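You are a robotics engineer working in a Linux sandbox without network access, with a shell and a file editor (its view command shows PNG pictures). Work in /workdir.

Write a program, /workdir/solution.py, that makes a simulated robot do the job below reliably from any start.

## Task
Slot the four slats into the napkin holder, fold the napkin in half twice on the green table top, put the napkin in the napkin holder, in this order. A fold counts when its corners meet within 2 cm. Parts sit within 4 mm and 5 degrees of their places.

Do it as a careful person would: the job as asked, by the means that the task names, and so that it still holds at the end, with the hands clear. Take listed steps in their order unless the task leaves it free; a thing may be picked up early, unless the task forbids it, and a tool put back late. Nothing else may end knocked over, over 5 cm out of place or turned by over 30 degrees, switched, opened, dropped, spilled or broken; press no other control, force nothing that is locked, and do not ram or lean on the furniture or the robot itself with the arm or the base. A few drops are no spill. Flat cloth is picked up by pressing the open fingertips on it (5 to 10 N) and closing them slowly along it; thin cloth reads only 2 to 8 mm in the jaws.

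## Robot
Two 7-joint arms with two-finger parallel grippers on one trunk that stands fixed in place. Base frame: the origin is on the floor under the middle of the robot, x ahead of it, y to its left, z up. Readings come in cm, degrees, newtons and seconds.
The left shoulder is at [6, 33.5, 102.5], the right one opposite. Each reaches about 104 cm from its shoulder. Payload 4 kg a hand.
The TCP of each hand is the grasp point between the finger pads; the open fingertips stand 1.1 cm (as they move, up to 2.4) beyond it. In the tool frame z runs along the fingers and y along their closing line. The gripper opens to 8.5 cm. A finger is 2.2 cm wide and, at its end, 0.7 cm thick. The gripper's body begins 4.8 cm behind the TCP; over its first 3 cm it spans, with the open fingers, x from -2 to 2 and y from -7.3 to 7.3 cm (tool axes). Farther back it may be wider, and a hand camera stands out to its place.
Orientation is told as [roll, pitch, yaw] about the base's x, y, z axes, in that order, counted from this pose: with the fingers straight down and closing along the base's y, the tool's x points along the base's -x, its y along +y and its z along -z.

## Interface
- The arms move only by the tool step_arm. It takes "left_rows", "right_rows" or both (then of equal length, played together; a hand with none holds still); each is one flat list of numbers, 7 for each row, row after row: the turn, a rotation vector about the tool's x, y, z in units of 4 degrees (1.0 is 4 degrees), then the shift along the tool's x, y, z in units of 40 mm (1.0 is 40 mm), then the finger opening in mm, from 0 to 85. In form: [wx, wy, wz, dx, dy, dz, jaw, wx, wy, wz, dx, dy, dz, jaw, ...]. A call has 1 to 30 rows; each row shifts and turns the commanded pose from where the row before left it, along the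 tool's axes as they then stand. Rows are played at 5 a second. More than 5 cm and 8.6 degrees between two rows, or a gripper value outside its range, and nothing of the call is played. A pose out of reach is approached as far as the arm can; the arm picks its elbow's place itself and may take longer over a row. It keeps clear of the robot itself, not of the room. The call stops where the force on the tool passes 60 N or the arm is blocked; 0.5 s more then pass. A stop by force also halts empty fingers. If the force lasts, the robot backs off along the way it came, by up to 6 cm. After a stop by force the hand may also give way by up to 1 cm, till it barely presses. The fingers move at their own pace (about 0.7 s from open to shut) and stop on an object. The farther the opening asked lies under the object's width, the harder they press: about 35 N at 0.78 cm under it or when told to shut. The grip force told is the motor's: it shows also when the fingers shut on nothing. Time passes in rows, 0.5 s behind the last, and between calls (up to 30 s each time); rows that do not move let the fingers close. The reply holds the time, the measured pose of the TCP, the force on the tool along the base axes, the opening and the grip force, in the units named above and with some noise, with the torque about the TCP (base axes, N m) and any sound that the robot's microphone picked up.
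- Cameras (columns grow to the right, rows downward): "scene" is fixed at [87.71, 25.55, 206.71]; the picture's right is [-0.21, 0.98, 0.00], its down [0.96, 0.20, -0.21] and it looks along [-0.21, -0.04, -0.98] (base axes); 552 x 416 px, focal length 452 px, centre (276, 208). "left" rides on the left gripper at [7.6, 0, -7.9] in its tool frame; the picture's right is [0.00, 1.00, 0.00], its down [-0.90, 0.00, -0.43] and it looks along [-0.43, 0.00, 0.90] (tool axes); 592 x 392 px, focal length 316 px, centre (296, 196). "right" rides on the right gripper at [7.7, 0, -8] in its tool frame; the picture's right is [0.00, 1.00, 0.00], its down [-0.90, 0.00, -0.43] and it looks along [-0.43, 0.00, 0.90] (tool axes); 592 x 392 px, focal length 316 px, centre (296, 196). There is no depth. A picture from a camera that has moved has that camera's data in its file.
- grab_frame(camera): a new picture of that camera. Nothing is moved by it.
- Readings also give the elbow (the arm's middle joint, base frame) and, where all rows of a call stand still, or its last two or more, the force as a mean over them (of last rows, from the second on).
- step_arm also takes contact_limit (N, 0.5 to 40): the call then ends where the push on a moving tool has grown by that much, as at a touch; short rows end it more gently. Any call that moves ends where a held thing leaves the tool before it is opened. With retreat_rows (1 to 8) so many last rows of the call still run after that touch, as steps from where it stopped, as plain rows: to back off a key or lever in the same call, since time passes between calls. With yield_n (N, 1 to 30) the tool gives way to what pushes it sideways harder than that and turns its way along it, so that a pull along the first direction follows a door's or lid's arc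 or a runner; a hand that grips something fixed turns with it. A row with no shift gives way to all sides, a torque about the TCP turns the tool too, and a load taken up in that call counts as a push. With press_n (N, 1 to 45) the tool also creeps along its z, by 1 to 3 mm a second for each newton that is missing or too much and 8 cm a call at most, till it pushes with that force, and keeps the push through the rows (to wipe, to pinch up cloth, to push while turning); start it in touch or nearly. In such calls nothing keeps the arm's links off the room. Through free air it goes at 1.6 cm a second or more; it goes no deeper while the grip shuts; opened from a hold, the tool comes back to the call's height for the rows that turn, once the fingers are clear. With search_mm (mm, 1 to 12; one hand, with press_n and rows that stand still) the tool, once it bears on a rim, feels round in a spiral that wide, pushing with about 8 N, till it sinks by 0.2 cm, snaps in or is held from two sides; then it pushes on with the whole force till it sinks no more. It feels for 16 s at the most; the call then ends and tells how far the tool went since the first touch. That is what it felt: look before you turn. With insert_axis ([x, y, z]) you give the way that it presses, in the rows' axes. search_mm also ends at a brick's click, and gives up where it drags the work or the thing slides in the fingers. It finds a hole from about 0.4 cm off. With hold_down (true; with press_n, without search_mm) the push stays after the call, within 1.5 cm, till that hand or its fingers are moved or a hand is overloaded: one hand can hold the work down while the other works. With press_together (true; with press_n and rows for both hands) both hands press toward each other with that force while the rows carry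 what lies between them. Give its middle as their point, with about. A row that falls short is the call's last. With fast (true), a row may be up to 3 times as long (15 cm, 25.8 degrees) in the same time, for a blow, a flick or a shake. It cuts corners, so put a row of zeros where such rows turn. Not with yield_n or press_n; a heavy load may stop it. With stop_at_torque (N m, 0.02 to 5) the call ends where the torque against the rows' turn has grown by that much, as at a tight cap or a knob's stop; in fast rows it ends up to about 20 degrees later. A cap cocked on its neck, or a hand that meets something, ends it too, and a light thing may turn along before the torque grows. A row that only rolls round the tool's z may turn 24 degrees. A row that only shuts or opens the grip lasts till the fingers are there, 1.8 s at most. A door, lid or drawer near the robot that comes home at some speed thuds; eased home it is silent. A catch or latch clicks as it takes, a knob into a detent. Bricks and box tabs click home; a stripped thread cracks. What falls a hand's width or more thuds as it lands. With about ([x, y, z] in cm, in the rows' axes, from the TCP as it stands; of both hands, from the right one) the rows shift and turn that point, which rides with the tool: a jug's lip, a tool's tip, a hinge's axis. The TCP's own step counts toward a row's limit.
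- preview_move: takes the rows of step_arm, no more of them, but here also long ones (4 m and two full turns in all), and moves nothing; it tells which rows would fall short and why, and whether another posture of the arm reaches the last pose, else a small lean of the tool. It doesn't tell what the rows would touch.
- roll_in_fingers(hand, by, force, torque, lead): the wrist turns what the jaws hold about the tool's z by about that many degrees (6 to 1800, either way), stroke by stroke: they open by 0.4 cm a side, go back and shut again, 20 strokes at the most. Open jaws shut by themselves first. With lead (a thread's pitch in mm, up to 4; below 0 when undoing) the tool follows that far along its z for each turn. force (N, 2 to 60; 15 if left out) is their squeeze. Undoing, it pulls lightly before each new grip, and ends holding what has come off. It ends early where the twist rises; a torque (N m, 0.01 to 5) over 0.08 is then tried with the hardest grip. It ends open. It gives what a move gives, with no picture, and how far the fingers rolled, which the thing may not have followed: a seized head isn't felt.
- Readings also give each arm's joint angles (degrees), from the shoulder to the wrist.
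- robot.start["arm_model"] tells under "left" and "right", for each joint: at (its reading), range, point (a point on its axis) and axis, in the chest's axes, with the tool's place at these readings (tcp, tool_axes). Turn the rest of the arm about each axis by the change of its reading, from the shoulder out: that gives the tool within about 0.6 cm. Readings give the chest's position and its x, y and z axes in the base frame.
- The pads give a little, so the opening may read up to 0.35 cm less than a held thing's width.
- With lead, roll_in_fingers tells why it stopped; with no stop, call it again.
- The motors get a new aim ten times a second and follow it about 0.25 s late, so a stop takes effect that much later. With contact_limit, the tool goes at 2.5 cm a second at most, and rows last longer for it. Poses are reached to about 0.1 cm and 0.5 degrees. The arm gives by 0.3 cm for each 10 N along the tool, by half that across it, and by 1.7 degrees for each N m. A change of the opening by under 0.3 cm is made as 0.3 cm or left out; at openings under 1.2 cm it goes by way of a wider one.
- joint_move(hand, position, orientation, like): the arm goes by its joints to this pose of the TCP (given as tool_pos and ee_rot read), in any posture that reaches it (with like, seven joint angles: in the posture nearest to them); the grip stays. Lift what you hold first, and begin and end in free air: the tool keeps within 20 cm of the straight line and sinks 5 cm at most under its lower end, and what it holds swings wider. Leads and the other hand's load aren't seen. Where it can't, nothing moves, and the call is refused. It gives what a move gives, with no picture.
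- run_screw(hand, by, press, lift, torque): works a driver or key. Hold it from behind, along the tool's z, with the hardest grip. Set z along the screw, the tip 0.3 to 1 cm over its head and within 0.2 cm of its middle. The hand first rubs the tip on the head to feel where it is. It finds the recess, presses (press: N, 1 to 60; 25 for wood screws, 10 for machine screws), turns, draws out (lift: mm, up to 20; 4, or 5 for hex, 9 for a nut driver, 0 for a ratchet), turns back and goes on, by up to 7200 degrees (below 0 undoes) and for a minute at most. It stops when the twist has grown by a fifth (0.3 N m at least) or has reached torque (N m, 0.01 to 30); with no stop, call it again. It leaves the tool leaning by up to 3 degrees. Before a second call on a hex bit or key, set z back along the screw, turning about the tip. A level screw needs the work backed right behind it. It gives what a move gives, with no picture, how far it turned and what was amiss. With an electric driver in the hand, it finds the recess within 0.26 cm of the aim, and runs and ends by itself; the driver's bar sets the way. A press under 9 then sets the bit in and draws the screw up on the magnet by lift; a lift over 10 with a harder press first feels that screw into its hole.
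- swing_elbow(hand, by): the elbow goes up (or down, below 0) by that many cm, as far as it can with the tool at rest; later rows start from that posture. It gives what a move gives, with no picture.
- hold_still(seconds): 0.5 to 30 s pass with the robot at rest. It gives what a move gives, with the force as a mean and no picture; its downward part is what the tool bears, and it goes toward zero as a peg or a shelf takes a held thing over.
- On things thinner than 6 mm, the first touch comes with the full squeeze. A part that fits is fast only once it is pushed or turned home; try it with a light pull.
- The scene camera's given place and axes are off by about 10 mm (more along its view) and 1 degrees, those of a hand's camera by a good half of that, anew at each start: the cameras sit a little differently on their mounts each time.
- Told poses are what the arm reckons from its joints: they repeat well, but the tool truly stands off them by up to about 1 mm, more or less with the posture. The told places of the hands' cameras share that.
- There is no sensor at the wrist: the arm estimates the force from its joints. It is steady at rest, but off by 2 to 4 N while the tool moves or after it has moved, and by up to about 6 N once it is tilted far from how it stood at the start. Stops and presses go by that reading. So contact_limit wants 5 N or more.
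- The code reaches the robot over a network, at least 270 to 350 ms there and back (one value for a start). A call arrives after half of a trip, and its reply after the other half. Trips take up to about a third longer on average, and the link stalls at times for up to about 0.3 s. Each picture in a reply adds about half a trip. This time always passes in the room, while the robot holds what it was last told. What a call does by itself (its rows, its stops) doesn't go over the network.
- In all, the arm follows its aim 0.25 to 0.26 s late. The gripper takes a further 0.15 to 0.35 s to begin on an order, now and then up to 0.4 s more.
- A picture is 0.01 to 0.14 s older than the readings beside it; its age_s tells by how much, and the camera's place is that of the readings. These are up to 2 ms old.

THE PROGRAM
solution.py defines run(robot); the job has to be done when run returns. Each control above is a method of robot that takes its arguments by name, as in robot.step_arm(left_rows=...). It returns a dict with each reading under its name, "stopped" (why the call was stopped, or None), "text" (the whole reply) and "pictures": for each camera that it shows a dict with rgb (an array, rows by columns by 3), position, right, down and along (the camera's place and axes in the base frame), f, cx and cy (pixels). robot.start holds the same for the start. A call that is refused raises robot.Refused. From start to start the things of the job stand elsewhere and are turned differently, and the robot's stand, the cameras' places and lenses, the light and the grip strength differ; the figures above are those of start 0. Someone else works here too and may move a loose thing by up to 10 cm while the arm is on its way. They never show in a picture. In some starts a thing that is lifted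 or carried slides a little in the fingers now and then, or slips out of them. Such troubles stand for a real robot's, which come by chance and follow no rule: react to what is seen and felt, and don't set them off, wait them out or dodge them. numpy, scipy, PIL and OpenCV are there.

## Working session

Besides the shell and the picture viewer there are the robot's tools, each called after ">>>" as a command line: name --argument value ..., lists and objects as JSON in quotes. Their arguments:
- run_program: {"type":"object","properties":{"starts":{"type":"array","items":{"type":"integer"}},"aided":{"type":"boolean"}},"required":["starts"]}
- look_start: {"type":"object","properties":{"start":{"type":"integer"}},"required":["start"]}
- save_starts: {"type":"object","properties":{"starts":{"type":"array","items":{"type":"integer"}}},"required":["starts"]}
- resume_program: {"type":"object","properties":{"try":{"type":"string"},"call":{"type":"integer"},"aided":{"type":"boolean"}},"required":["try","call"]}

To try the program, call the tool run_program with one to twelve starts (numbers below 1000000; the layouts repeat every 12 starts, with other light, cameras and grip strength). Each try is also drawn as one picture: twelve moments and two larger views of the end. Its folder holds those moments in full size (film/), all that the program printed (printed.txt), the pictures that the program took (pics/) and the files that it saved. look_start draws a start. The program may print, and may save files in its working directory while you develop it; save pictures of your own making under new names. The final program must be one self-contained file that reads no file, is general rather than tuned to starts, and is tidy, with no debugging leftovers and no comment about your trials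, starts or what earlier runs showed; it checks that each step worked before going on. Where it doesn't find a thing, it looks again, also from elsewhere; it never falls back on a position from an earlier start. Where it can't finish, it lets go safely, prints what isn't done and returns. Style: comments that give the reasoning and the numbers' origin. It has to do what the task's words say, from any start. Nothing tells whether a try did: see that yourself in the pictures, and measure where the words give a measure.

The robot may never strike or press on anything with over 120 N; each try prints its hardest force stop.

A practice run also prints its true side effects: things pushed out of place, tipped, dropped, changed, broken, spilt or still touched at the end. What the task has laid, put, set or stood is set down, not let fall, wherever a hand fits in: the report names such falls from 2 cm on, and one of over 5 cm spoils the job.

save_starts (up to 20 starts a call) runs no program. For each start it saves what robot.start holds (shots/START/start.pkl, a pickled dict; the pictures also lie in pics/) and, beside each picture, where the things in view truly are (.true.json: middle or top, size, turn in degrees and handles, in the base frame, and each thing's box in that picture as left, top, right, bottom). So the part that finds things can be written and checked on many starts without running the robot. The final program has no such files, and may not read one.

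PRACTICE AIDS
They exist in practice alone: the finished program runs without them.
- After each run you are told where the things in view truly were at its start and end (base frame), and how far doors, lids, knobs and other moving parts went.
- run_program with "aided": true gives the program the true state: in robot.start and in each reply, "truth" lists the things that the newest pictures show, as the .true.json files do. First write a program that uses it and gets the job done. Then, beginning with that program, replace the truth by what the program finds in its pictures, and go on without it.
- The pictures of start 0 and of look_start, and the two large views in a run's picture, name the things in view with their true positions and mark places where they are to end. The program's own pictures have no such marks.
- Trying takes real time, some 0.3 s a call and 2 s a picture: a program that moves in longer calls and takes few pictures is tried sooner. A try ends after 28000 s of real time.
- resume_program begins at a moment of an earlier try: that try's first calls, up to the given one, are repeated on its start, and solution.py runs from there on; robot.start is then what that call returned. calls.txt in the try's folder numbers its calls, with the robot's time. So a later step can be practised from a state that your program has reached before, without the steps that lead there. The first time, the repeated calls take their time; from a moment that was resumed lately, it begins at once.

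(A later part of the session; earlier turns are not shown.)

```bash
        rays = np.concatenate([(pixels - self.centre) / self.f, np.ones(pixels.shape[:-1] + (1,))], -1) @ axes.T
        return place + rays * (z - place[2]) / np.minimum(rays[..., 2:], -0.05)

    def at(self, mask, pixels, outside=False):
        cell = np.rint(pixels).astype(int)
        inside = ((cell >= 0) & (cell < self.size)).all(-1)
        cell = np.clip(cell, 0, self.size - 1)
        return np.where(inside, mask[cell[..., 1], cell[..., 0]], outside)

    def shows(self, mask, points, outside=False):
        return self.at(mask, self.project(points), outside)

    def cover(self, things):
        """The pixels that these things take up."""
        mask = np.zeros(self.rgb.shape[:2], np.uint8)
        for thing in things:
            for middle, half in thing.boxes:
                corners = np.clip(self.project(thing.world(middle + CUBE * half)), -4000, 4000)
                cv2.fillConvexPoly(mask, cv2.convexHull(np.rint(corners * 8).astype(np.int32)), 1, shift=3)
        return mask > 0

    def table_top(self):
        """The pixels of the table and of what lies on it: the hull of the large green patches."""
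        green = patches(grow(self.green, -2), 1200)
        mask = np.zeros(self.rgb.shape[:2], np.uint8)
        if green:
            cv2.fillConvexPoly(mask, cv2.convexHull(np.argwhere(np.any(green, axis=0))[:, ::-1].astype(np.int32)), 1)
        return mask > 0


class Thing:
    """A rigid thing made of boxes, each a (middle, half sizes) in the thing's own frame."""
    boxes = ()

    def __init__(self, place, axes, boxes=None):
        self.place, self.axes = np.array(place, float), axes
        self.boxes = self.boxes if boxes is None else np.array(boxes, float)
        self.support = None  # set by fit: for each view, the share of the outline found where it should be

    def world(self, points):
        return self.place + np.asarray(points) @ self.axes.T

    def local(self, points):
        return (points - self.place) @ self.axes

    def moved(self, change):
        return type(self)(self.world(change[:3]), self.axes @ turn_by(change[3:6]), self.boxes)

    def distance(self, points):
        excess = np.abs(self.local(points)[..., None, :] - self.boxes[:, 0]) - self.boxes[:, 1]
        return (np.linalg.norm(np.maximum(excess, 0), axis=-1) + np.minimum(excess.max(-1), 0)).min(-1)

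    def edges(self, eye):
        """(start, end, outward) of each edge between a face that the eye sees and one that it doesn't."""
        for middle, half in self.boxes:
            facing = np.array([eye - middle < -half, eye - middle > half])
            for (k, i, j), si, sj in itertools.product(((0, 1, 2), (1, 2, 0), (2, 0, 1)), (0, 1), (0, 1)):
                if facing[si, i] != facing[sj, j]:
                    out = np.zeros(3)
                    out[[i, j]] = 2 * si - 1, 2 * sj - 1
                    along = np.eye(3)[k] * (half[k] - 0.2)  # corners are blurred
                    yield middle + out * half - along, middle + out * half + along, out

    def outline(self, view):
        """Points of the silhouette, their pixels and the outward normals there."""
        rows = []
        for start, end, out in self.edges(self.local(view.pose()[0])):
            length = np.linalg.norm(end - start)
            points = np.linspace(start, end, max(4, int(length / 0.4)))
            rows.append([points, points + 0.05 * (end - start) / length, points + 0.05 * out])
        points = np.concatenate(rows, axis=1)
        pixels, along, outward = view.project(self.world(points))
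        normals = (along - pixels)[:, ::-1] * [1, -1]
        normals /= np.linalg.norm(normals, axis=1, keepdims=True) + 1e-9
        normals *= np.sign(((outward - pixels) * normals).sum(1))[:, None]
        keep = ((pixels > 5) & (pixels < view.size - 6)).all(1)
        if len(self.boxes) > 1:
            keep &= ~view.at(view.cover([self]), pixels + 2.5 * normals)
        return points[0, keep], pixels[keep], normals[keep]


class Slat(Thing):
    """Axes: along its length, through its faces, across its width. Sizes as measured in calibrated pictures."""
    boxes = np.array([([0, 0, 0], [9.65, 0.45, 2.0])])
    body = np.mgrid[-9.4:9.5:0.94, -0.25:0.3:0.5, -1.8:1.9:0.9].reshape(3, -1).T
    weight, shading = 0.2, 1

    @staticmethod
    def colours(view):
        return view.red, ~view.red & ~view.dark

    def flipped(self, along, across):
        """The same slat with its axes named the other way round (signs of 1 or -1)."""
        return Slat(self.place, self.axes * [along, along * across, across])

    def lowest(self):
        return self.world(CUBE * self.boxes[0, 1])[:, 2].min()


class Holder(Thing):
    """Its origin is the middle of the base's top. Sizes as measured in calibrated pictures: a base of 24 x 24 x 1 cm,
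    and posts 3.2 cm high, each a core with two outer cheeks and an inner pillar, between which the slots lie."""
    POST = 3.2
    SLOT_LINE, SLOT_END = 10.45, 9.75
    boxes = np.array([([0, 0, -0.5], [12, 12, 0.5])] + [
        ([sx * x, sy * y, 1.6], [a, b, 1.6]) for sx, sy in CUBE[::2, :2]
        for x, y, a, b in ((10.78, 10.78, 1.03, 1.03), (11.46, 9.4, 0.35, 0.35), (9.4, 11.46, 0.35, 0.35),
                           (9.45, 9.45, 0.4, 0.4))])
    weight, shading = 0.05, 1

    @staticmethod
    def colours(view):
        return view.wood | view.red, ~view.wood & ~view.red & ~view.dark

    def slot(self, k):
        """A slat seated in side k."""
        return Slat(self.world(unit(90 * k) * self.SLOT_LINE + 2.0 * UP), self.axes @ turn_z(90 * k + 90))

    def filled(self, sides):
        """The holder with slats in these sides."""
        slats = [(self.local(self.slot(k).place), np.abs(turn_z(90 * k + 90) @ Slat.boxes[0, 1])) for k in sides]
        return Holder(self.place, self.axes, [*Holder.boxes, *slats])


class OpenFingers(Thing):
    """The straight edges of the two pads at full opening, in the tool's frame, short of their rounded corners.
    They move with the camera, so the arm's own errors don't enter and they weigh much more than the holder."""
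    weight, shading = 2.0, 0

    @staticmethod
    def colours(view):
        return ~view.green & ~view.wood & ~view.red, view.green

    def edges(self, eye):
        for side in (1, -1):
            yield from np.array([([-1.02, 4.25, -1.2], [-1.02, 4.25, 0.4], [-1, -1, 0]),
                                 ([-0.55, 4.25, 0.91], [0.55, 4.25, 0.91], [0, -1, 1]),
                                 ([1.1, 4.94, 0.1], [1.1, 4.94, 0.55], [1, 1, 0]),
                                 ([1.0, 4.45, 0.79], [1.0, 4.8, 0.79], [1, 0, 1])]) * [1, side, 1]


def find_edges(view, thing, reach, hidden):
    """Looks along each normal of the outline, up to `reach` pixels, for the change from the thing's colour to the
    background's. Returns the points that have one, their normals, where it lies, and how many points were in view."""
    points, pixels, normals = thing.outline(view)
    if hidden is not None:
        clear = ~view.at(hidden, pixels - 3 * normals) & ~view.at(hidden, pixels + 3 * normals)
        points, pixels, normals = points[clear], pixels[clear], normals[clear]
    steps = np.arange(-reach - 3, reach + 3.5)
    inside, outside = (view.at(m, pixels[:, None] + steps[:, None] * normals[:, None]) for m in thing.colours(view))
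    crossing = inside[:, 1:-5] & inside[:, 2:-4] & outside[:, 5:-1] & outside[:, 6:]
    found = crossing.any(1)
    offset = steps[3:-3][np.where(crossing, np.abs(steps[3:-3]), np.inf).argmin(1)][found]
    pixels, normals = pixels[found], normals[found]
    # To a fraction of a pixel: add up how much of the inner colour the blurred pixels hold. For coloured things only
    # the hue counts, as their side faces and shadows change the brightness right at the edge.
    for _ in range(3 if found.any() else 0):
        line = pixels[:, None] + (offset[:, None] + np.arange(-3.5, 3.6, 0.5))[..., None] * normals[:, None]
        colour = cv2.remap(view.rgb, line.astype(np.float32), None, cv2.INTER_LINEAR, borderMode=cv2.BORDER_REPLICATE)
        inner, outer = colour[:, :3].mean(1), colour[:, -3:].mean(1)
        grey = (inner + outer) / (np.linalg.norm(inner + outer, axis=1, keepdims=True) + 1e-6)
        axis = inner - outer - thing.shading * grey * ((inner - outer) * grey).sum(1, keepdims=True)
        share = ((colour - outer[:, None]) * axis[:, None]).sum(2) / (((inner - outer) * axis).sum(1)[:, None] + 1e-6)
        offset = offset + np.clip(0.5 * share[:, 3:-3].sum(1) - 2.25, -1.5, 1.5)
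    return points[found], normals, (pixels * normals).sum(1) + offset, len(points)


def fit(thing, views, freedom, reaches=(12, 8, 5, 3, 2, 2), cameras=(), known=(), hidden=None):
    """Moves the thing till its silhouette lies on the edges seen (robust least squares). `freedom` is how far off it
    may be, in cm and degrees along and about its own axes. The mounts of `cameras` are fitted along with it, helped
    by `known`, pairs of a view and a thing whose place is certain."""
    spread = np.concatenate([freedom] + [camera.spread for camera in cameras])
    free = np.flatnonzero(spread)
    x = np.concatenate([np.zeros(6)] + [camera.fix for camera in cameras])
    sights = [(view, None) for view in views] + list(known)

    def misfit(x):
        moved, fixes = thing.moved(x), dict(zip(cameras, x[6:].reshape(-1, 6)))
        return [(view.project((other or moved).world(points), fixes.get(view.camera)) * normals).sum(1) - edge
                for (view, other), (points, normals, edge, _) in zip(sights, matches)]

    for reach in reaches:
        matches = [find_edges(view, other or thing.moved(x), reach, hidden) for view, other in sights]
        trust = np.concatenate([np.full(len(m[0]), (other or thing).weight) for m, (_, other) in zip(matches, sights)])
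        for _ in range(2):
            error = np.concatenate(misfit(x))
            slope = np.array([np.concatenate(misfit(x + 0.01 * np.eye(len(x))[i])) - error for i in free]).T / 0.01
            weight = trust / (1 + (error / (0.3 * reach)) ** 2)
            x[free] -= np.linalg.solve(slope.T @ (slope * weight[:, None]) + np.diag(spread[free] ** -2.0),
                                       slope.T @ (weight * error) + x[free] / spread[free] ** 2)
        for camera, fix in zip(cameras, x[6:].reshape(-1, 6)):
            camera.fix = fix.copy()
    fitted = thing.moved(x)
    fitted.support = np.array([(np.abs(e) < 1.5).sum() / max(m[3], 20) for e, m in zip(misfit(x), matches)])
    return fitted


def find_holder(view, level, level_doubt=0.0, last=None):
    """The holder, as the square of wood on the table, or None. `level` is the height of its base's top, if doubtful
    to be corrected from its size in the picture; its sides keep the numbers that they had in `last`."""
    eye = view.pose()[0]
    span = view.f / (eye[2] - level)  # pixels to a cm
    wood = (view.wood | view.red) & view.table_top()
    for patch in patches(grow(grow(grow(wood, 1), -1 - int(2.5 * span)), int(2.5 * span)), 200 * span ** 2):
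        middle, sides, turn = rectangle(view.on_level(np.argwhere(patch)[:, ::-1], level))
        if level_doubt:
            middle = eye + (middle - eye) * np.clip(24.3 / sides.mean(), 0.7, 1.4)
        if last:
            turn += 90 * round((azimuth_of(last.axes[:, 0]) - turn) / 90)
        holder = fit(Holder(middle, turn_z(turn), last and last.boxes), [view], [2, 2, level_doubt, 0, 0, 5],
                     (20, 12, 8, 5, 3, 2, 2))
        if holder.support[0] > 0.5:
            return holder
    return None


def filled_share(slat, views):
    """How much of the slat's body falls on red, or where the fingers or the picture's border hide it."""
    return np.mean([view.shows(view.red | view.dark, slat.world(Slat.body), True) for view in views])


def find_slats(views, spot, level, seated):
    """The loose slats round a spot, however they lie. Space is carved down to what is red in all views; slats are
    the straight bars in it, and the roll of each is that which fits the edges best."""
    cells = spot * [1, 1, 0] + np.mgrid[-17:17:0.4, -17:17:0.4, level + 0.4:level + 10:0.4].reshape(3, -1).T
    for view in views:
        cells = cells[view.shows(view.red | view.dark, cells, True)]
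    cells = cells[np.sum([view.shows(view.red, cells) for view in views], axis=0) >= len(views) - 1]
    for slat in seated:
        cells = cells[slat.distance(cells) > 0.8]
    chance, slats = np.random.default_rng(0), []
    for _ in range(7):
        if len(cells) < 200:
            break
        best = 0, None, None
        for a, b in chance.choice(cells, (600, 2)):
            if np.linalg.norm(a - b) > 9:
                along = (b - a) / np.linalg.norm(b - a)
                where = (cells - a) @ along
                near = ((cells - a) ** 2).sum(1) - where ** 2 < 0.7 ** 2
                count = np.minimum(np.unique(np.floor(where[near]), return_counts=True)[1], 12).sum()
                best = max(best, (count, a, along), key=lambda entry: entry[0])
        if best[0] < 100:
            break
        _, middle, along = best
        for _ in range(4):
            where = (cells - middle) @ along
            bar = ((cells - middle) ** 2).sum(1) - where ** 2 < 2.3 ** 2
            middle = cells[bar].mean(0)
            along = np.linalg.eigh(np.cov(cells[bar].T))[1][:, 2]
        middle = middle + along * np.percentile((cells[bar] - middle) @ along, [1, 99]).mean()
        level_side = unit(azimuth_of(along) + 90)
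        upright, tries = np.c_[along, level_side, np.cross(along, level_side)], []
        for roll in np.arange(0, 180, 22.5):
            slat = Slat(middle, upright @ turn_by([roll, 0, 0]))
            slat.place[2] += max(0.0, level - slat.lowest())
            tries.append(fit(slat, views, [1.5, 1, 1, 15, 5, 5], (14, 9, 5, 3, 2)))
        slat = max(tries, key=lambda s: s.support.mean() + filled_share(s, views))
        if slat.support.mean() > 0.3 and filled_share(slat, views) > 0.8 and slat.lowest() > level - 0.6 and all(
                (other.distance(slat.world(Slat.body)) < 0).mean() < 0.1 for other in slats + seated):
            slats.append(slat)
            bar = slat.distance(cells) < 1.2
        cells = cells[~bar]
    return slats

EOF
cat > src/c_bench.py <<'EOF'

# ---------------------------------------------------------------- the workplace

class Bench:
    """The robot at the table: moving about, looking, and what is known of table and holder."""

    def __init__(self, robot):
        self.robot, self.arms = robot, Arms(robot)
        # The mounts' errors as the robot's description gives them.
        self.cameras = {"scene": Camera(1.2, 1.0), "left": Camera(0.5, 0.6), "right": Camera(0.5, 0.6)}
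        self.table = self.holder = None
        self.seated = []

    @property
    def level(self):
        """The height of the table top, 1 cm under the holder's floor."""
        return self.holder.place[2] - 1.0

    def go(self, ways, step=4.0):
        """A move through free air."""
        if not self.arms.follow(ways, step):
            raise Mishap("a move was cut short")

    def rest_pose(self, hand):
        """Before the shoulder and a little outward: clear of the table, the other arm and the scene camera's view."""
        return self.arms.shoulder[hand] + [31, 14 * SIDE[hand], 0], join_axes(60 * SIDE[hand]), 8.5

    def rest(self, *hands):
        for hand in hands:
            if np.linalg.norm(self.arms.pose(hand)[0] - self.rest_pose(hand)[0]) > 3:
                self.go({hand: [self.rest_pose(hand)]})

    def rise(self, hand, by, opening=None):
        """Lifts a hand, drawing it towards the shoulder as far as the arm needs for that."""
        place, axes = self.arms.pose(hand)
        inward = unit(azimuth_of(self.arms.shoulder[hand] - place))
        way = [place + UP * by + inward * d for d in range(8)]
        goal = next((p for p in way if self.arms.margin(hand, p, axes) > 0), way[0])
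        return self.arms.move(hand, (goal, axes, self.arms.jaw[hand] if opening is None else opening), step=2.0)

    def look(self, camera):
        if camera != "scene":
            self.arms.settle()
        return View(self.cameras[camera], self.robot.grab_frame(camera=camera)["pictures"][camera])

    def look_at(self, hand, target, distance, slant=(0, 0), heading=None):
        """A picture of the target, with the line of sight leaning by `slant`, or as near to that as the arm reaches."""
        arms = self.arms
        outward = azimuth_of(target - arms.shoulder[hand])
        now = arms.angles(hand, *arms.pose(hand))[0]
        headings = outward + np.arange(-150, 151, 15) if heading is None else [heading]
        for extra, heading in sorted(itertools.product(range(-20, 61, 4), headings),
                                     key=lambda e: abs(e[0]) + 0.04 * abs(e[1] - now)):
            sight = join_axes(heading, *(slant + unit(outward)[:2] * extra))
            axes = np.c_[sight[:, 1], -sight[:, 0], sight[:, 2]] @ CAMERA_AXES.T
            place = target - sight[:, 2] * distance - axes @ CAMERA_PLACE
            if arms.margin(hand, place, axes) > 1.5 and place[2] > self.level + 13 and axes[2, 2] < -0.5:
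                self.rest(OTHER[hand])
                self.go({hand: [(place, axes, 8.5)]})
                return self.look(hand)
        raise Mishap("a place cannot be looked at")

    def nearer_hand(self, target):
        return min(HANDS, key=lambda h: apart(target, self.arms.shoulder[h]))

    def search_holder(self):
        """The scene camera first, then the hand cameras from high up along the table."""
        self.rest(*HANDS)
        # Before anything is measured, the holder is taken to be at desk height, and its size tells the rest.
        level, doubt = (self.holder.place[2], 0.0) if self.table else (75.0, 4.0)
        for hand, ahead, aside in ((None, 0, 0), ("right", 65, 25), ("left", 65, -10), ("left", 65, 20)):
            if hand:
                self.go({hand: [(self.arms.shoulder[hand] + [ahead - 25, aside, 12], join_axes(0, 40), 8.5)]})
            holder = find_holder(self.look(hand or "scene"), level, doubt, self.holder)
            self.rest(*HANDS)
            if holder:
                self.holder = holder
                return
        raise GiveUp("the napkin holder is not to be seen")

    def calibrate(self):
        """Finds the holder, the table's height and the three cameras' true mounts in one fit. Each hand sees the
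        holder with four turns of the wrist, which tells a fault of the mount from one in the holder's place."""
        for _ in range(4):
            self.search_holder()
            views = []
            for hand in ("right", "left"):
                outward = azimuth_of(self.holder.place - self.arms.shoulder[hand])
                for turn, distance in ((-130, 40), (-50, 33), (30, 42), (110, 33)):
                    views.append(self.look_at(hand, self.holder.place, distance, heading=outward + turn * SIDE[hand]))
                    self.holder = find_holder(views[-1], self.holder.place[2], 2.0, self.holder) or self.holder
            for camera in self.cameras.values():
                camera.fix = np.zeros(6)
            holder = fit(self.holder, views, [2, 2, 2, 0, 0, 3], (30, 22, 14, 10, 6, 4, 3, 2, 2),
                         [self.cameras[h] for h in HANDS], [(view, OpenFingers(*view.tool())) for view in views])
            self.rest(*HANDS)
            scene = self.look("scene")
            seen = fit(holder, [scene], np.zeros(6), (16, 12, 8, 5, 3, 2), [self.cameras["scene"]])
            # If the holder was moved meanwhile, some of the views don't agree.
            if holder.support[:len(views)].min() > 0.5 and seen.support[0] > 0.4:
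                self.holder = holder
                middle, sides, turn = rectangle(scene.on_level(np.argwhere(grow(scene.table_top(), 2))[:, ::-1], self.level))
                self.table = Thing(middle, turn_z(turn), [([0, 0, -1.5], [*sides / 2, 1.5])])
                return
        raise GiveUp("the pictures of the holder do not agree")

    def table_cells(self, height, border=0.0, pitch=0.5):
        """A grid over the table, at that height above it."""
        a, b = self.table.boxes[0, 1, :2] + border
        x, y = np.mgrid[-a:a:pitch, -b:b:pitch]
        return self.table.world(np.dstack([x, y, np.full(x.shape, height)]))

    def inside_rim(self, points):
        """How far the points lie from the table's nearest edge."""
        return (self.table.boxes[0, 1, :2] - np.abs(self.table.local(points)[..., :2])).min(-1)

    def inspect_holder(self, hand=None):
        """Measures the holder from above and tells which of its sides have a slat seated. Returns the view."""
        for _ in range(3):
            view = self.look_at(hand or self.nearer_hand(self.holder.place), self.holder.place, 36)
            holder = fit(self.holder, [view], [1, 1, 0, 0, 0, 3])
            if holder.support[0] < 0.6:
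                holder = find_holder(view, self.holder.place[2], last=self.holder)
            if not holder:
                self.search_holder()
                continue
            moved = apart(holder.place, self.holder.place)
            # Seen from the holder's middle, a slat that stands 0.4 cm high shows 1 pixel further out.
            slats = [fit(holder.slot(k), [view], [0.05, 0.03, 0.03, 0, 0, 0], (3, 2)) for k in range(4)]
            self.seated = [k for k in range(4) if slats[k].support[0] > 0.55 and filled_share(slats[k], [view]) > 0.75]
            self.holder = fit(holder.filled(self.seated), [view], [0.3, 0.3, 0, 0, 0, 1], (4, 3, 2))
            if moved < 4:
                return view
        raise Mishap("the holder could not be measured")

EOF
cat > src/d_slats.py <<'EOF'

# ---------------------------------------------------------------- slats

class Grip:
    """The tool's pose in the frame of a slat."""

    def __init__(self, place, axes):
        self.place, self.axes = np.array(place, float), axes

    @classmethod
    def by_faces(cls, tilt):
        """From the top edge, the fingers leaning along the slat. They go as deep as the links behind the pads, which
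        flare 3.2 cm from the tips, allow between slats. The place along the slat leaves its far end 0.7 cm inside the
        picture, whose border is 6.4 degrees ahead of the fingers; near 32 degrees that is the slat's middle."""
        c, s = math.cos(math.radians(tilt)), math.sin(math.radians(tilt))
        height = 2.42 * c + 1.1 * s - (3.2 * c - 0.25 * s)
        axes = join_axes(0, tilt)
        camera = axes @ CAMERA_PLACE
        sight = camera[0] + (camera[2] + height) * math.tan(math.radians(tilt + 5))
        return cls([max(-4.0, 9.65 + 0.7 - sight), 0.0, 2.0 + height], axes)

    @classmethod
    def by_edges(cls, tilt):
        """For a slat that lies on its face: near one end, leaving the middle to the other hand, with the fingertips
        0.28 cm above the underside so as not to catch what it lies on."""
        axes = turn_by([-90, 0, 0]) @ join_axes(0, tilt)
        lowest = axes @ [-1.1 * (tilt > 0), 0, tip_reach(4.0)]
        return cls(np.array([6.4, -0.45 + 0.28, 0.0]) - lowest * [0.5, 1, 0], axes)

    @classmethod
    def between(cls, tool, slat):
        return cls(slat.local(tool[0]), slat.axes.T @ tool[1])

    def tool(self, slat, *opening):
        return (slat.world(self.place), slat.axes @ self.axes, *opening)

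    def slat(self, tool):
        axes = tool[1] @ self.axes.T
        return Slat(tool[0] - axes @ self.place, axes)


def raised(slat, by, direction=UP):
    return Slat(slat.place + direction * by, slat.axes)


class Slatting:
    """Brings the slats into the holder, one at a time, each time starting from what is seen."""
    TILTS = sorted(range(8, 54, 2), key=lambda tilt: abs(tilt - 31))
    CARRY = 7.0  # of the slat's lowest corner over the table: 2 cm clear of seated slats, and a short fall if it slips

    def __init__(self, bench):
        self.bench, self.arms = bench, bench.arms

    def run(self):
        bench, hand = self.bench, None
        for _ in range(24):
            try:
                view = bench.inspect_holder(hand)
                if len(bench.seated) == 4:
                    return
                hand = self.next_slat(view)
            except Mishap:
                hand = None
                self.let_go()
        raise GiveUp("not all four slats are in the holder")

    # -- finding

    def loose_spots(self, views):
        """Places with red that is not a seated slat, those nearest the holder first, as they may be in the way."""
        bench = self.bench
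        cells, seated = bench.table_cells(2.0, 1.0), [bench.holder.slot(k) for k in bench.seated]
        red = np.any([v.shows(grow(grow(v.red & ~grow(v.cover(seated), 3), -1), 1), cells) for v in views], axis=0)
        spots = [rectangle(cells[patch & red])[0] for patch in patches(grow(red, 5), 1) if (patch & red).sum() > 20]
        return sorted(spots, key=lambda spot: apart(spot, bench.holder.place))

    def next_slat(self, holder_view):
        bench = self.bench
        spots = self.loose_spots([holder_view, bench.look("scene")])
        for attempt in range(3):
            for spot in spots:
                hand = bench.nearer_hand(spot)
                outward = azimuth_of(spot - self.arms.shoulder[hand])
                slants = [unit(outward + turn + 25 * attempt)[:2] * lean for turn, lean in ((65, 38), (-65, 38), (0, 0))]
                views = [bench.look_at(hand, spot, 31, slant) for slant in slants]
                slats = find_slats(views, spot, bench.level, [bench.holder.slot(k) for k in bench.seated])
                if slats:
                    return self.handle(slats)
            # An arm may have hidden them, or they were moved meanwhile.
            bench.rest(*HANDS)
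            spots = self.loose_spots([bench.look("scene")])
        raise GiveUp("a slat is missing")

    # -- planning

    def reaches(self, hand, grip, slat, back=UP):
        return all(self.arms.margin(hand, *grip.tool(raised(slat, by, back))) > 0.8 for by in (0, 6.5))

    def clearance(self, points, others):
        return min(points[:, 2].min() - self.bench.level, *(thing.distance(points).min() for thing in others))

    def room_for(self, grip, slat, opening, back, others):
        """Whether the open hand can come in along `back`, and the slat be lifted, without touching anything."""
        place, axes = grip.tool(slat)
        points = place + gripper_points(opening) @ axes.T
        return (all(self.clearance(points + back * by, others) > 0.12 for by in (0, 1.5, 3, 5))
                and all(self.clearance(raised(slat, by).world(Slat.body), others) > -0.35 for by in (1, 2)))

    def slots_for(self, hand, grip):
        """The empty sides, each with its direction, in which this hand can seat a slat held that way."""
        bench = self.bench
        return [(k, way) for k in range(4) for way in (1, -1) if k not in bench.seated
                and self.reaches(hand, grip, bench.holder.slot(k).flipped(way, 1))
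                and self.reaches(hand, grip, raised(bench.holder.slot(k).flipped(way, 1).moved([0, 0, 0, 0, -7, 0]), 3), 0 * UP)]

    def direct(self, hand, slat, others):
        """A grip on the slat, and a side that the same hand reaches with it."""
        for tilt, way in itertools.product(self.TILTS, (1, -1)):
            grip, source = Grip.by_faces(tilt), slat.flipped(way, 1)
            if self.reaches(hand, grip, source, source.axes[:, 2]):
                sides = self.slots_for(hand, grip)
                if sides and self.room_for(grip, source, 2.0, source.axes[:, 2], others):
                    return grip, source, sides[0]
        return None

    def free_places(self):
        """Upright poses on clear table, well inside its edges, those nearest the holder first."""
        bench = self.bench
        cells, scene = bench.table_cells(1.0), bench.look("scene")
        taken = scene.shows(grow(grow(scene.wood | scene.red, -1), 1), cells) & (bench.inside_rim(cells) > 2)
        taken = np.vstack([cells[taken][::3], bench.holder.world(np.mgrid[-12:13:2, -12:13:2, 0:1].reshape(3, -1).T)])
        middles = bench.table_cells(2.0, -13.0, 4.0).reshape(-1, 3)
        for middle in sorted(middles, key=lambda p: apart(p, bench.holder.place))[:90]:
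            for turn in range(0, 360, 30):
                slat = Slat(middle, turn_z(turn))
                if slat.distance(taken).min() > 7 and bench.inside_rim(slat.world(CUBE * Slat.boxes[0, 1])).min() > 6:
                    yield slat

    def stand_for(self, hand, grip, places):
        """Where this hand can stand the slat so that a hand can take it on to an empty side."""
        useful = [(h, Grip.by_faces(t)) for h in HANDS for t in self.TILTS[::2] if self.slots_for(h, Grip.by_faces(t))]
        for place in places:
            if self.reaches(hand, grip, place) and any(
                    self.reaches(h, g, place.flipped(way, 1)) for h, g in useful for way in (1, -1)):
                return place
        return None

    def handle(self, slats):
        """Takes one of the slats a step on: into a side, to where the other hand reaches it, or back on its edge."""
        bench = self.bench
        slats = [s.flipped(1, 1 if s.axes[2, 2] > 0 else -1) for s in slats]
        # Whatever lies on top goes first; of a row, the one that is nearest the robot.
        slats.sort(key=lambda s: (-round(s.place[2] - bench.level - 2.6), s.place[0]))
        jobs = [(s, [bench.holder] + [o for o in slats if o is not s]) for s in slats]
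        on_edge = [job for job in jobs if job[0].axes[2, 2] > 0.75]
        for (slat, others), hand in itertools.product(on_edge, HANDS):
            plan = self.direct(hand, slat, others)
            if plan:
                grip = self.take(hand, *plan[:2], 2.0)
                self.seat(hand, grip, *plan[2])
                return hand
        places = list(self.free_places())
        for (slat, others), hand, tilt, way in itertools.product(on_edge, HANDS, self.TILTS, (1, -1)):
            grip, source = Grip.by_faces(tilt), slat.flipped(way, 1)
            if self.reaches(hand, grip, source) and self.room_for(grip, source, 2.0, source.axes[:, 2], others):
                place = self.stand_for(hand, grip, places)
                if place:
                    self.stand(hand, self.take(hand, grip, source, 2.0), place)
                    return None
        for slat, others in jobs:
            plan = self.edge_grip(slat, others)
            if plan:
                return self.turn_up(*plan, places)
        self.shift(*jobs[0])
        return None

    def edge_grip(self, slat, others):
        if abs(slat.axes[2, 1]) < 0.55:
            return None
        for tilt, opening, way, hand in itertools.product((0, 10, 20, 30), (5.6, 4.7), (1, -1), HANDS):
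            grip, source = Grip.by_edges(tilt), slat.flipped(way, way if slat.axes[2, 1] > 0 else -way)
            if self.reaches(hand, grip, source) and self.room_for(grip, source, opening, source.axes[:, 1], others):
                return hand, grip, source, opening
        return None

    # -- doing

    def close_on(self, hand, grip, slat, opening, freedom):
        """Comes over the slat, measures it once more from there, and grips it. Returns the grip as it came out."""
        bench, arms = self.bench, self.arms
        back = slat.axes[:, np.argmax(np.abs(grip.axes[1:, 2])) + 1 if opening > 3 else 2]
        bench.go({hand: [grip.tool(raised(slat, 6.5, back), 6.5)]})
        view = bench.look(hand)
        slat = fit(slat, [view], freedom, (10, 6, 4, 3, 2))
        if slat.support[0] < 0.4 or filled_share(slat, [view]) < 0.85:
            raise Mishap("the slat is no longer where it was")
        bench.go({hand: [grip.tool(raised(slat, by, back), opening) for by in (6.0, 4.0, 3.7, 3.7)]})
        if not arms.move(hand, grip.tool(slat, opening), step=0.8, contact_limit=9):
            raise Mishap("the fingers met something")
        thickness = 4.0 if opening > 3 else 0.9
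        arms.grip([hand], thickness + 0.4, 0, 0)
        if not thickness - 0.45 < arms.width(hand) < thickness + 0.3:
            raise Mishap("the slat is not in the fingers")
        # The pads centre the slat and turn it square to themselves; along them it stays as it lay.
        found = Grip.between(arms.pose(hand), slat)
        closing = np.abs(grip.axes[:, 1]).round()
        turn = Rotation.from_matrix(found.axes @ grip.axes.T).as_rotvec(degrees=True)
        return Grip(found.place * (1 - closing), turn_by(turn * closing) @ grip.axes)

    def take(self, hand, grip, slat, opening):
        bench = self.bench
        bench.rest(OTHER[hand])
        if self.arms.pose(hand)[0][2] < bench.level + 13:
            bench.rise(hand, 6)
        grip = self.close_on(hand, grip, slat, opening, [0.4, 0.2, 0.15, 1, 1, 1])
        bench.rise(hand, max(3.5, bench.level + self.CARRY - slat.lowest()))
        self.check_held(hand)
        return grip

    def check_held(self, hand):
        if self.arms.width(hand) < 0.45:
            raise Mishap("the slat slipped out")

    def carry(self, hand, grip, goal):
        """Over everything on the table, and bowed away from its near edge, beyond which a slat could not be saved."""
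        bench, arms = self.bench, self.arms
        start, end, way = arms.pose(hand), grip.tool(goal), []
        count = int(max(apart(start[0], end[0]) / 3.6, abs(arms.angles(hand, *start) - arms.angles(hand, *end)).sum() / 7)) + 2
        for share in np.linspace(0, 1, count + 1)[1:-1]:
            place, axes = arms.between(hand, start, end, share)
            bow = min(1.0, 4 * share, 4 - 4 * share) * max(0.0, 14 - bench.inside_rim(place))
            place = place + bench.table.axes[:, 0] * bow * min(1.0, apart(start[0], end[0]) / 30)
            place = place + UP * max(0.0, bench.level + self.CARRY - grip.slat((place, axes)).lowest())
            inward = unit(azimuth_of(arms.shoulder[hand] - place))
            way.append((place + inward * max(0.0, arms.posture(hand, place, axes)[0] - 72.6), axes))
        whole = arms.follow({hand: way + [end]}, 4.6)
        self.check_held(hand)
        if not whole:
            raise Mishap("the slat could not be carried there")

    def seat(self, hand, grip, side, way):
        """The slots taper by 2 mm on each side, but lengthwise there is 1 mm of play and no lead-in. So the near end
        goes in first, 3 mm short of its post; it is slid up to the post, which puts the far end right, and the far end
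        is then lowered."""
        bench, arms = self.bench, self.arms
        self.carry(hand, grip, raised(bench.holder.slot(side).flipped(way, 1), bench.level + self.CARRY - bench.holder.place[2]))
        view = bench.look(hand)
        self.check_held(hand)
        expected = grip.slat(view.tool())
        held = fit(expected, [view], [0.4, 0.1, 0.3, 0, 1, 0.3], (14, 9, 5, 3, 2))
        hidden = grow(view.cover([held]) | view.dark, 1)
        holder = fit(bench.holder, [view], [0.12, 0.12, 0, 0, 0, 0.15], (4, 3, 2), hidden=hidden)
        if holder.support[0] < 0.35:
            raise Mishap("the holder is no longer where it was")
        if held.support[0] < 0.4 or np.linalg.norm(held.place - expected.place) > 1.0:
            raise Mishap("the slat has slid in the fingers")
        seen, slot = Grip.between(view.tool(), held), holder.slot(side).flipped(way, 1)

        def pose(short, height, pitch):
            """The near lower corner so far from the slot's end and above its floor."""
            axes = slot.axes @ turn_by([0, -pitch, 0])
            corner = slot.world([short - Holder.SLOT_END, 0, height - 2.0])
            return seen.tool(Slat(corner + axes @ [9.65, 0, 2.0], axes))

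        bench.go({hand: [pose(0.4, 5.0, 7), pose(0.4, 4.0, 7)]}, 1.5)
        # The end's face leans over the post by 1.1 cm x tan(pitch); 1 mm more makes sure of the touch.
        way_in = [pose(0.4, 2.1, 7)] * 2 + [pose(0.02 * pitch - 0.1, 2.1, pitch) for pitch in (7, 7, 5.5, 4, 2.5, 1, 0)]
        arms.move(hand, *way_in, pose(0.0, -0.5, 0), step=0.45, contact_limit=9)
        self.check_held(hand)
        if arms.pose(hand)[0][2] - pose(0, 0, 0)[0][2] > 1.0:
            raise Mishap("the slat does not go in")
        self.release(hand)

    def release(self, hand, opening=2.4):
        self.arms.grip([hand], opening - 0.9, opening, opening)
        self.bench.rise(hand, 4)
        self.bench.rise(hand, 6, 6.0)

    def stand(self, hand, grip, place):
        self.carry(hand, grip, raised(place, self.CARRY))
        self.arms.move(hand, grip.tool(raised(place, 2.2)), step=2.0)
        # A push levels a slat that has turned in the fingers.
        self.arms.move(hand, grip.tool(raised(place, -0.4)), step=0.45, contact_limit=8)
        self.release(hand)

    def turn_up(self, hand, grip, slat, opening, places):
        """A slat that lies on its face is lifted by its edges and rolled by 45 degrees; the other hand, leaning 45
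        degrees the other way, takes it by its faces."""
        bench, arms, taker = self.bench, self.arms, OTHER[hand]
        grips = sorted((Grip.by_faces(t) for t in self.TILTS if t > 22), key=lambda g: not self.slots_for(taker, g))
        for second, place in itertools.product(grips, places):
            if abs(wrap(azimuth_of(place.axes[:, 0]))) > 31:
                continue
            offered = raised(place, 8).moved([0, 0, 0, 90 - 45 * SIDE[hand], 0, 0])
            taken = offered.flipped(1, -SIDE[hand])
            if self.reaches(hand, grip, offered, offered.axes[:, 1]) and self.reaches(taker, second, taken, taken.axes[:, 2]):
                break
        else:
            raise GiveUp("there is no room to turn a slat upright")
        grip = self.take(hand, grip, slat, opening)
        self.carry(hand, grip, offered)
        taken = grip.slat(arms.pose(hand)).flipped(1, -SIDE[hand])
        bench.go({taker: [second.tool(raised(taken, 14, taken.axes[:, 2]), 6.5)]})
        self.check_held(hand)
        second = self.close_on(taker, second, taken, 2.6, [0.5, 0.5, 0.1, 1, 0.5, 5])
        place, axes = arms.pose(hand)
        arms.grip([hand], 4.8, 5.8, 5.8)
        bench.go({hand: [(place - offered.axes[:, 1] * by * -1, axes) for by in (2.5, 6.5)]}, 2.0)
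        bench.rest(hand)
        sides = self.slots_for(taker, second)
        if sides:
            self.seat(taker, second, *sides[0])
            return taker
        self.stand(taker, second, self.stand_for(taker, second, places) or places[0])
        return None

    def shift(self, slat, others):
        """Where no finger fits beside the slat, a fingertip pressed on it draws it to where one does."""
        bench, arms = self.bench, self.arms
        hand = bench.nearer_hand(slat.place)
        shifts = [unit(a) * d for d in (2.5, 5) for a in range(0, 360, 30)]
        room = [self.clearance(slat.world(Slat.body) + s + 0.3 * UP, others) + bool(self.edge_grip(raised(slat, 1, s), others))
                for s in shifts]
        shift, top = shifts[int(np.argmax(room))], slat.world(Slat.body)[np.abs(Slat.body[:, 0]) < 1]
        top = top[top[:, 2] > top[:, 2].max() - 0.3].mean(0) + 0.2 * UP
        outward = azimuth_of(top - arms.shoulder[hand])
        for tilt in range(0, 50, 5):
            axes = join_axes(outward, *unit(outward)[:2] * tilt)
            place = top - axes[:, 2] * tip_reach(0) + UP * 1.1 * abs(axes[2, 0])
            if min(arms.margin(hand, place + p, axes) for p in (shift, 8 * UP)) > 1:
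                break
        bench.rest(OTHER[hand])
        bench.go({hand: [(place + 8 * UP, axes, 0), (place + 1.5 * UP, axes, 0)]})
        arms.move(hand, (place - 0.8 * UP, axes), step=0.45, contact_limit=6)
        arms.move(hand, (arms.pose(hand)[0] + shift, axes), step=0.5, press_n=5)
        bench.rise(hand, 10)

    def let_go(self):
        """After a mishap: a slat still held is set down on clear table, and the hands come up."""
        bench, arms = self.bench, self.arms
        for hand in HANDS:
            place, axes = arms.pose(hand)
            holding = arms.jaw[hand] == 0 and arms.width(hand) > 0.45
            if place[2] < bench.level + 11:
                bench.rise(hand, bench.level + 12 - place[2], 0 if holding else max(arms.jaw[hand], 1.6))
        for hand in sorted(HANDS, key=lambda h: arms.jaw[h] == 0 and arms.width(h) > 0.45):
            try:
                if arms.jaw[hand] == 0 and arms.width(hand) > 0.45:
                    self.set_down(hand)
                bench.rest(hand)
            except Mishap:
                bench.rise(hand, 5)

    def set_down(self, hand):
        grip, places = self.grips[hand], list(self.free_places())
        if self.arms.width(hand) > 3:
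            places = [Slat(p.place - 1.55 * UP, p.axes @ turn_by([90, 0, 0])) for p in places]
        now = grip.slat(self.arms.pose(hand)).axes[:, 0]
        place = next((p for p in places if p.axes[:, 0] @ now > 0.4 and self.reaches(hand, grip, p)), None)
        place = place or next((p for p in places if self.reaches(hand, grip, p)), None)
        if not place:
            raise GiveUp("there is no room to set a slat down")
        self.stand(hand, grip, place)

EOF
python3 - <<'EOF'
s=open('/workdir/src/d_slats.py').read()
s=s.replace("""        self.bench, self.arms = bench, bench.arms

    def run""","""        self.bench, self.arms = bench, bench.arms
        self.grips = {}  # how each hand last took a slat

    def run""")
s=s.replace("""        return Grip(found.place * (1 - closing), turn_by(turn * closing) @ grip.axes)
""","""        self.grips[hand] = Grip(found.place * (1 - closing), turn_by(turn * closing) @ grip.axes)
        return self.grips[hand]
""")
s=s.replace("back = slat.axes[:, np.argmax(np.abs(grip.axes[1:, 2])) + 1 if opening > 3 else 2]","back = slat.axes[:, 1 if opening > 3 else 2]")
s=s.replace("""    def release(self, hand, opening=2.4):
        self.arms.grip([hand], opening - 0.9, opening, opening)""","""    def release(self, hand):
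        self.arms.grip([hand], *(self.arms.width(hand) + more for more in (0.6, 1.5, 1.5)))""")
s=s.replace("(place - offered.axes[:, 1] * by * -1, axes)","(place + offered.axes[:, 1] * by, axes)")
open('/workdir/src/d_slats.py','w').write(s)
EOF
cat > /tmp/j.py <<'EOF'
import sys,time; sys.path.insert(0,'/workdir/dev')
from sh import *
for f in('a_head','b_vision','c_bench','d_slats'): exec(open(f'/workdir/src/{f}.py').read())
np.set_printoptions(precision=2,suppress=True,linewidth=200)
import m1
class R: start=pickle.load(open('/workdir/shots/0/start.pkl','rb'))
a,b=Arms(R),m1.Arms(R); rng=np.random.default_rng(0)
print(max(np.abs(np.array(a.posture('left',p,A))-b.posture('left',p,A)).max() for p,A in [(np.array([60,30,85])+rng.normal(0,8,3),join_axes(*rng.normal(0,[100,25,25]))) for _ in range(200)]))
for t in(8,16,24,31,40,50): print(t,Grip.by_faces(t).place)
for t in(0,20): g=Grip.by_edges(t); print(g.place,g.axes.T)
for n in range(12):
    S=pickle.load(open(f'/workdir/shots/{n}/start.pkl','rb')); v=View(Camera(1.2,1),S['pictures']['scene']); H=find_holder(v,75,4)
    import json; T=json.load(open(f'/workdir/shots/{n}/pics/000_scene.true.json'))['things'][0]
    print(n,H and (H.place-[*T['centre'][:2],75],round(wrap(azimuth_of(H.axes[:,0])-T['yaw'],90),1),H.support),rectangle(v.on_level(np.argwhere(grow(v.table_top(),2))[:,::-1],74)))
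EOF
python3 /tmp/j.py
```

```text
2.842170943040401e-14
8 [1.95 0.   1.42]
16 [1.59 0.   1.62]
24 [0.94 0.   1.84]
31 [0.06 0.   2.03]
40 [-1.68  0.    2.27]
50 [-4.    0.    2.53]
[6.4  2.09 0.  ] [[ 1.  0.  0.]
 [ 0. -0.  1.]
 [ 0. -1. -0.]]
[6.53 2.33 0.  ] [[ 0.94  0.34  0.  ]
 [ 0.   -0.    1.  ]
 [ 0.34 -0.94 -0.  ]]
0 (array([-0.69, -2.7 ,  0.38]), 0.8, array([0.87])) (array([78.71, 22.15, 74.  ]), array([ 60.84, 120.62]), 0.7491162419319153)
1 (array([ 0.14,  0.11, -0.96]), 0.0, array([0.98])) (array([79.95, 30.61, 74.  ]), array([ 60.7 , 120.36]), 0.13194769620895386)
2 (array([1.11, 0.29, 1.11]), 0.5, array([0.97])) (array([80.52, 25.46, 74.  ]), array([ 61.19, 121.78]), 0.6796844005584717)
3 (array([ 1.49,  0.55, -0.57]), -0.1, array([1.])) (array([81.06, 26.01, 74.  ]), array([ 60.82, 120.83]), 0.6156426072120667)
4 (array([-1.21,  2.22,  2.29]), 0.9, array([0.94])) (array([78.26, 27.97, 74.  ]), array([ 62.22, 123.6 ]), 0.1793283373117447)
5 None (array([80.39, 25.64, 74.  ]), array([ 62.  , 122.61]), 0.851231575012207)
6 None (array([78.54, 25.47, 74.  ]), array([ 60.3 , 119.56]), -0.7576141357421875)
7 (array([0.86, 0.31, 0.79]), -0.4, array([0.94])) (array([81.13, 25.35, 74.  ]), array([ 61.43, 122.24]), -0.64544677734375)
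8 None (array([77.89, 21.96, 74.  ]), array([ 60.22, 119.36]), -0.1481781005859375)
9 (array([-1.35,  1.03, -1.65]), -0.6, array([0.98])) (array([78.31, 26.73, 74.  ]), array([ 60.24, 119.67]), -0.35417938232421875)
10 (array([-0.44,  0.03, -0.33]), -0.4, array([0.95])) (array([79.25, 24.99, 74.  ]), array([ 60.21, 120.07]), 0.10117155313491821)
11 (array([-0.68,  0.03,  0.33]), 0.5, array([0.95])) (array([78.77, 25.05, 74.  ]), array([ 60.64, 120.61]), 0.308729350566864)
```

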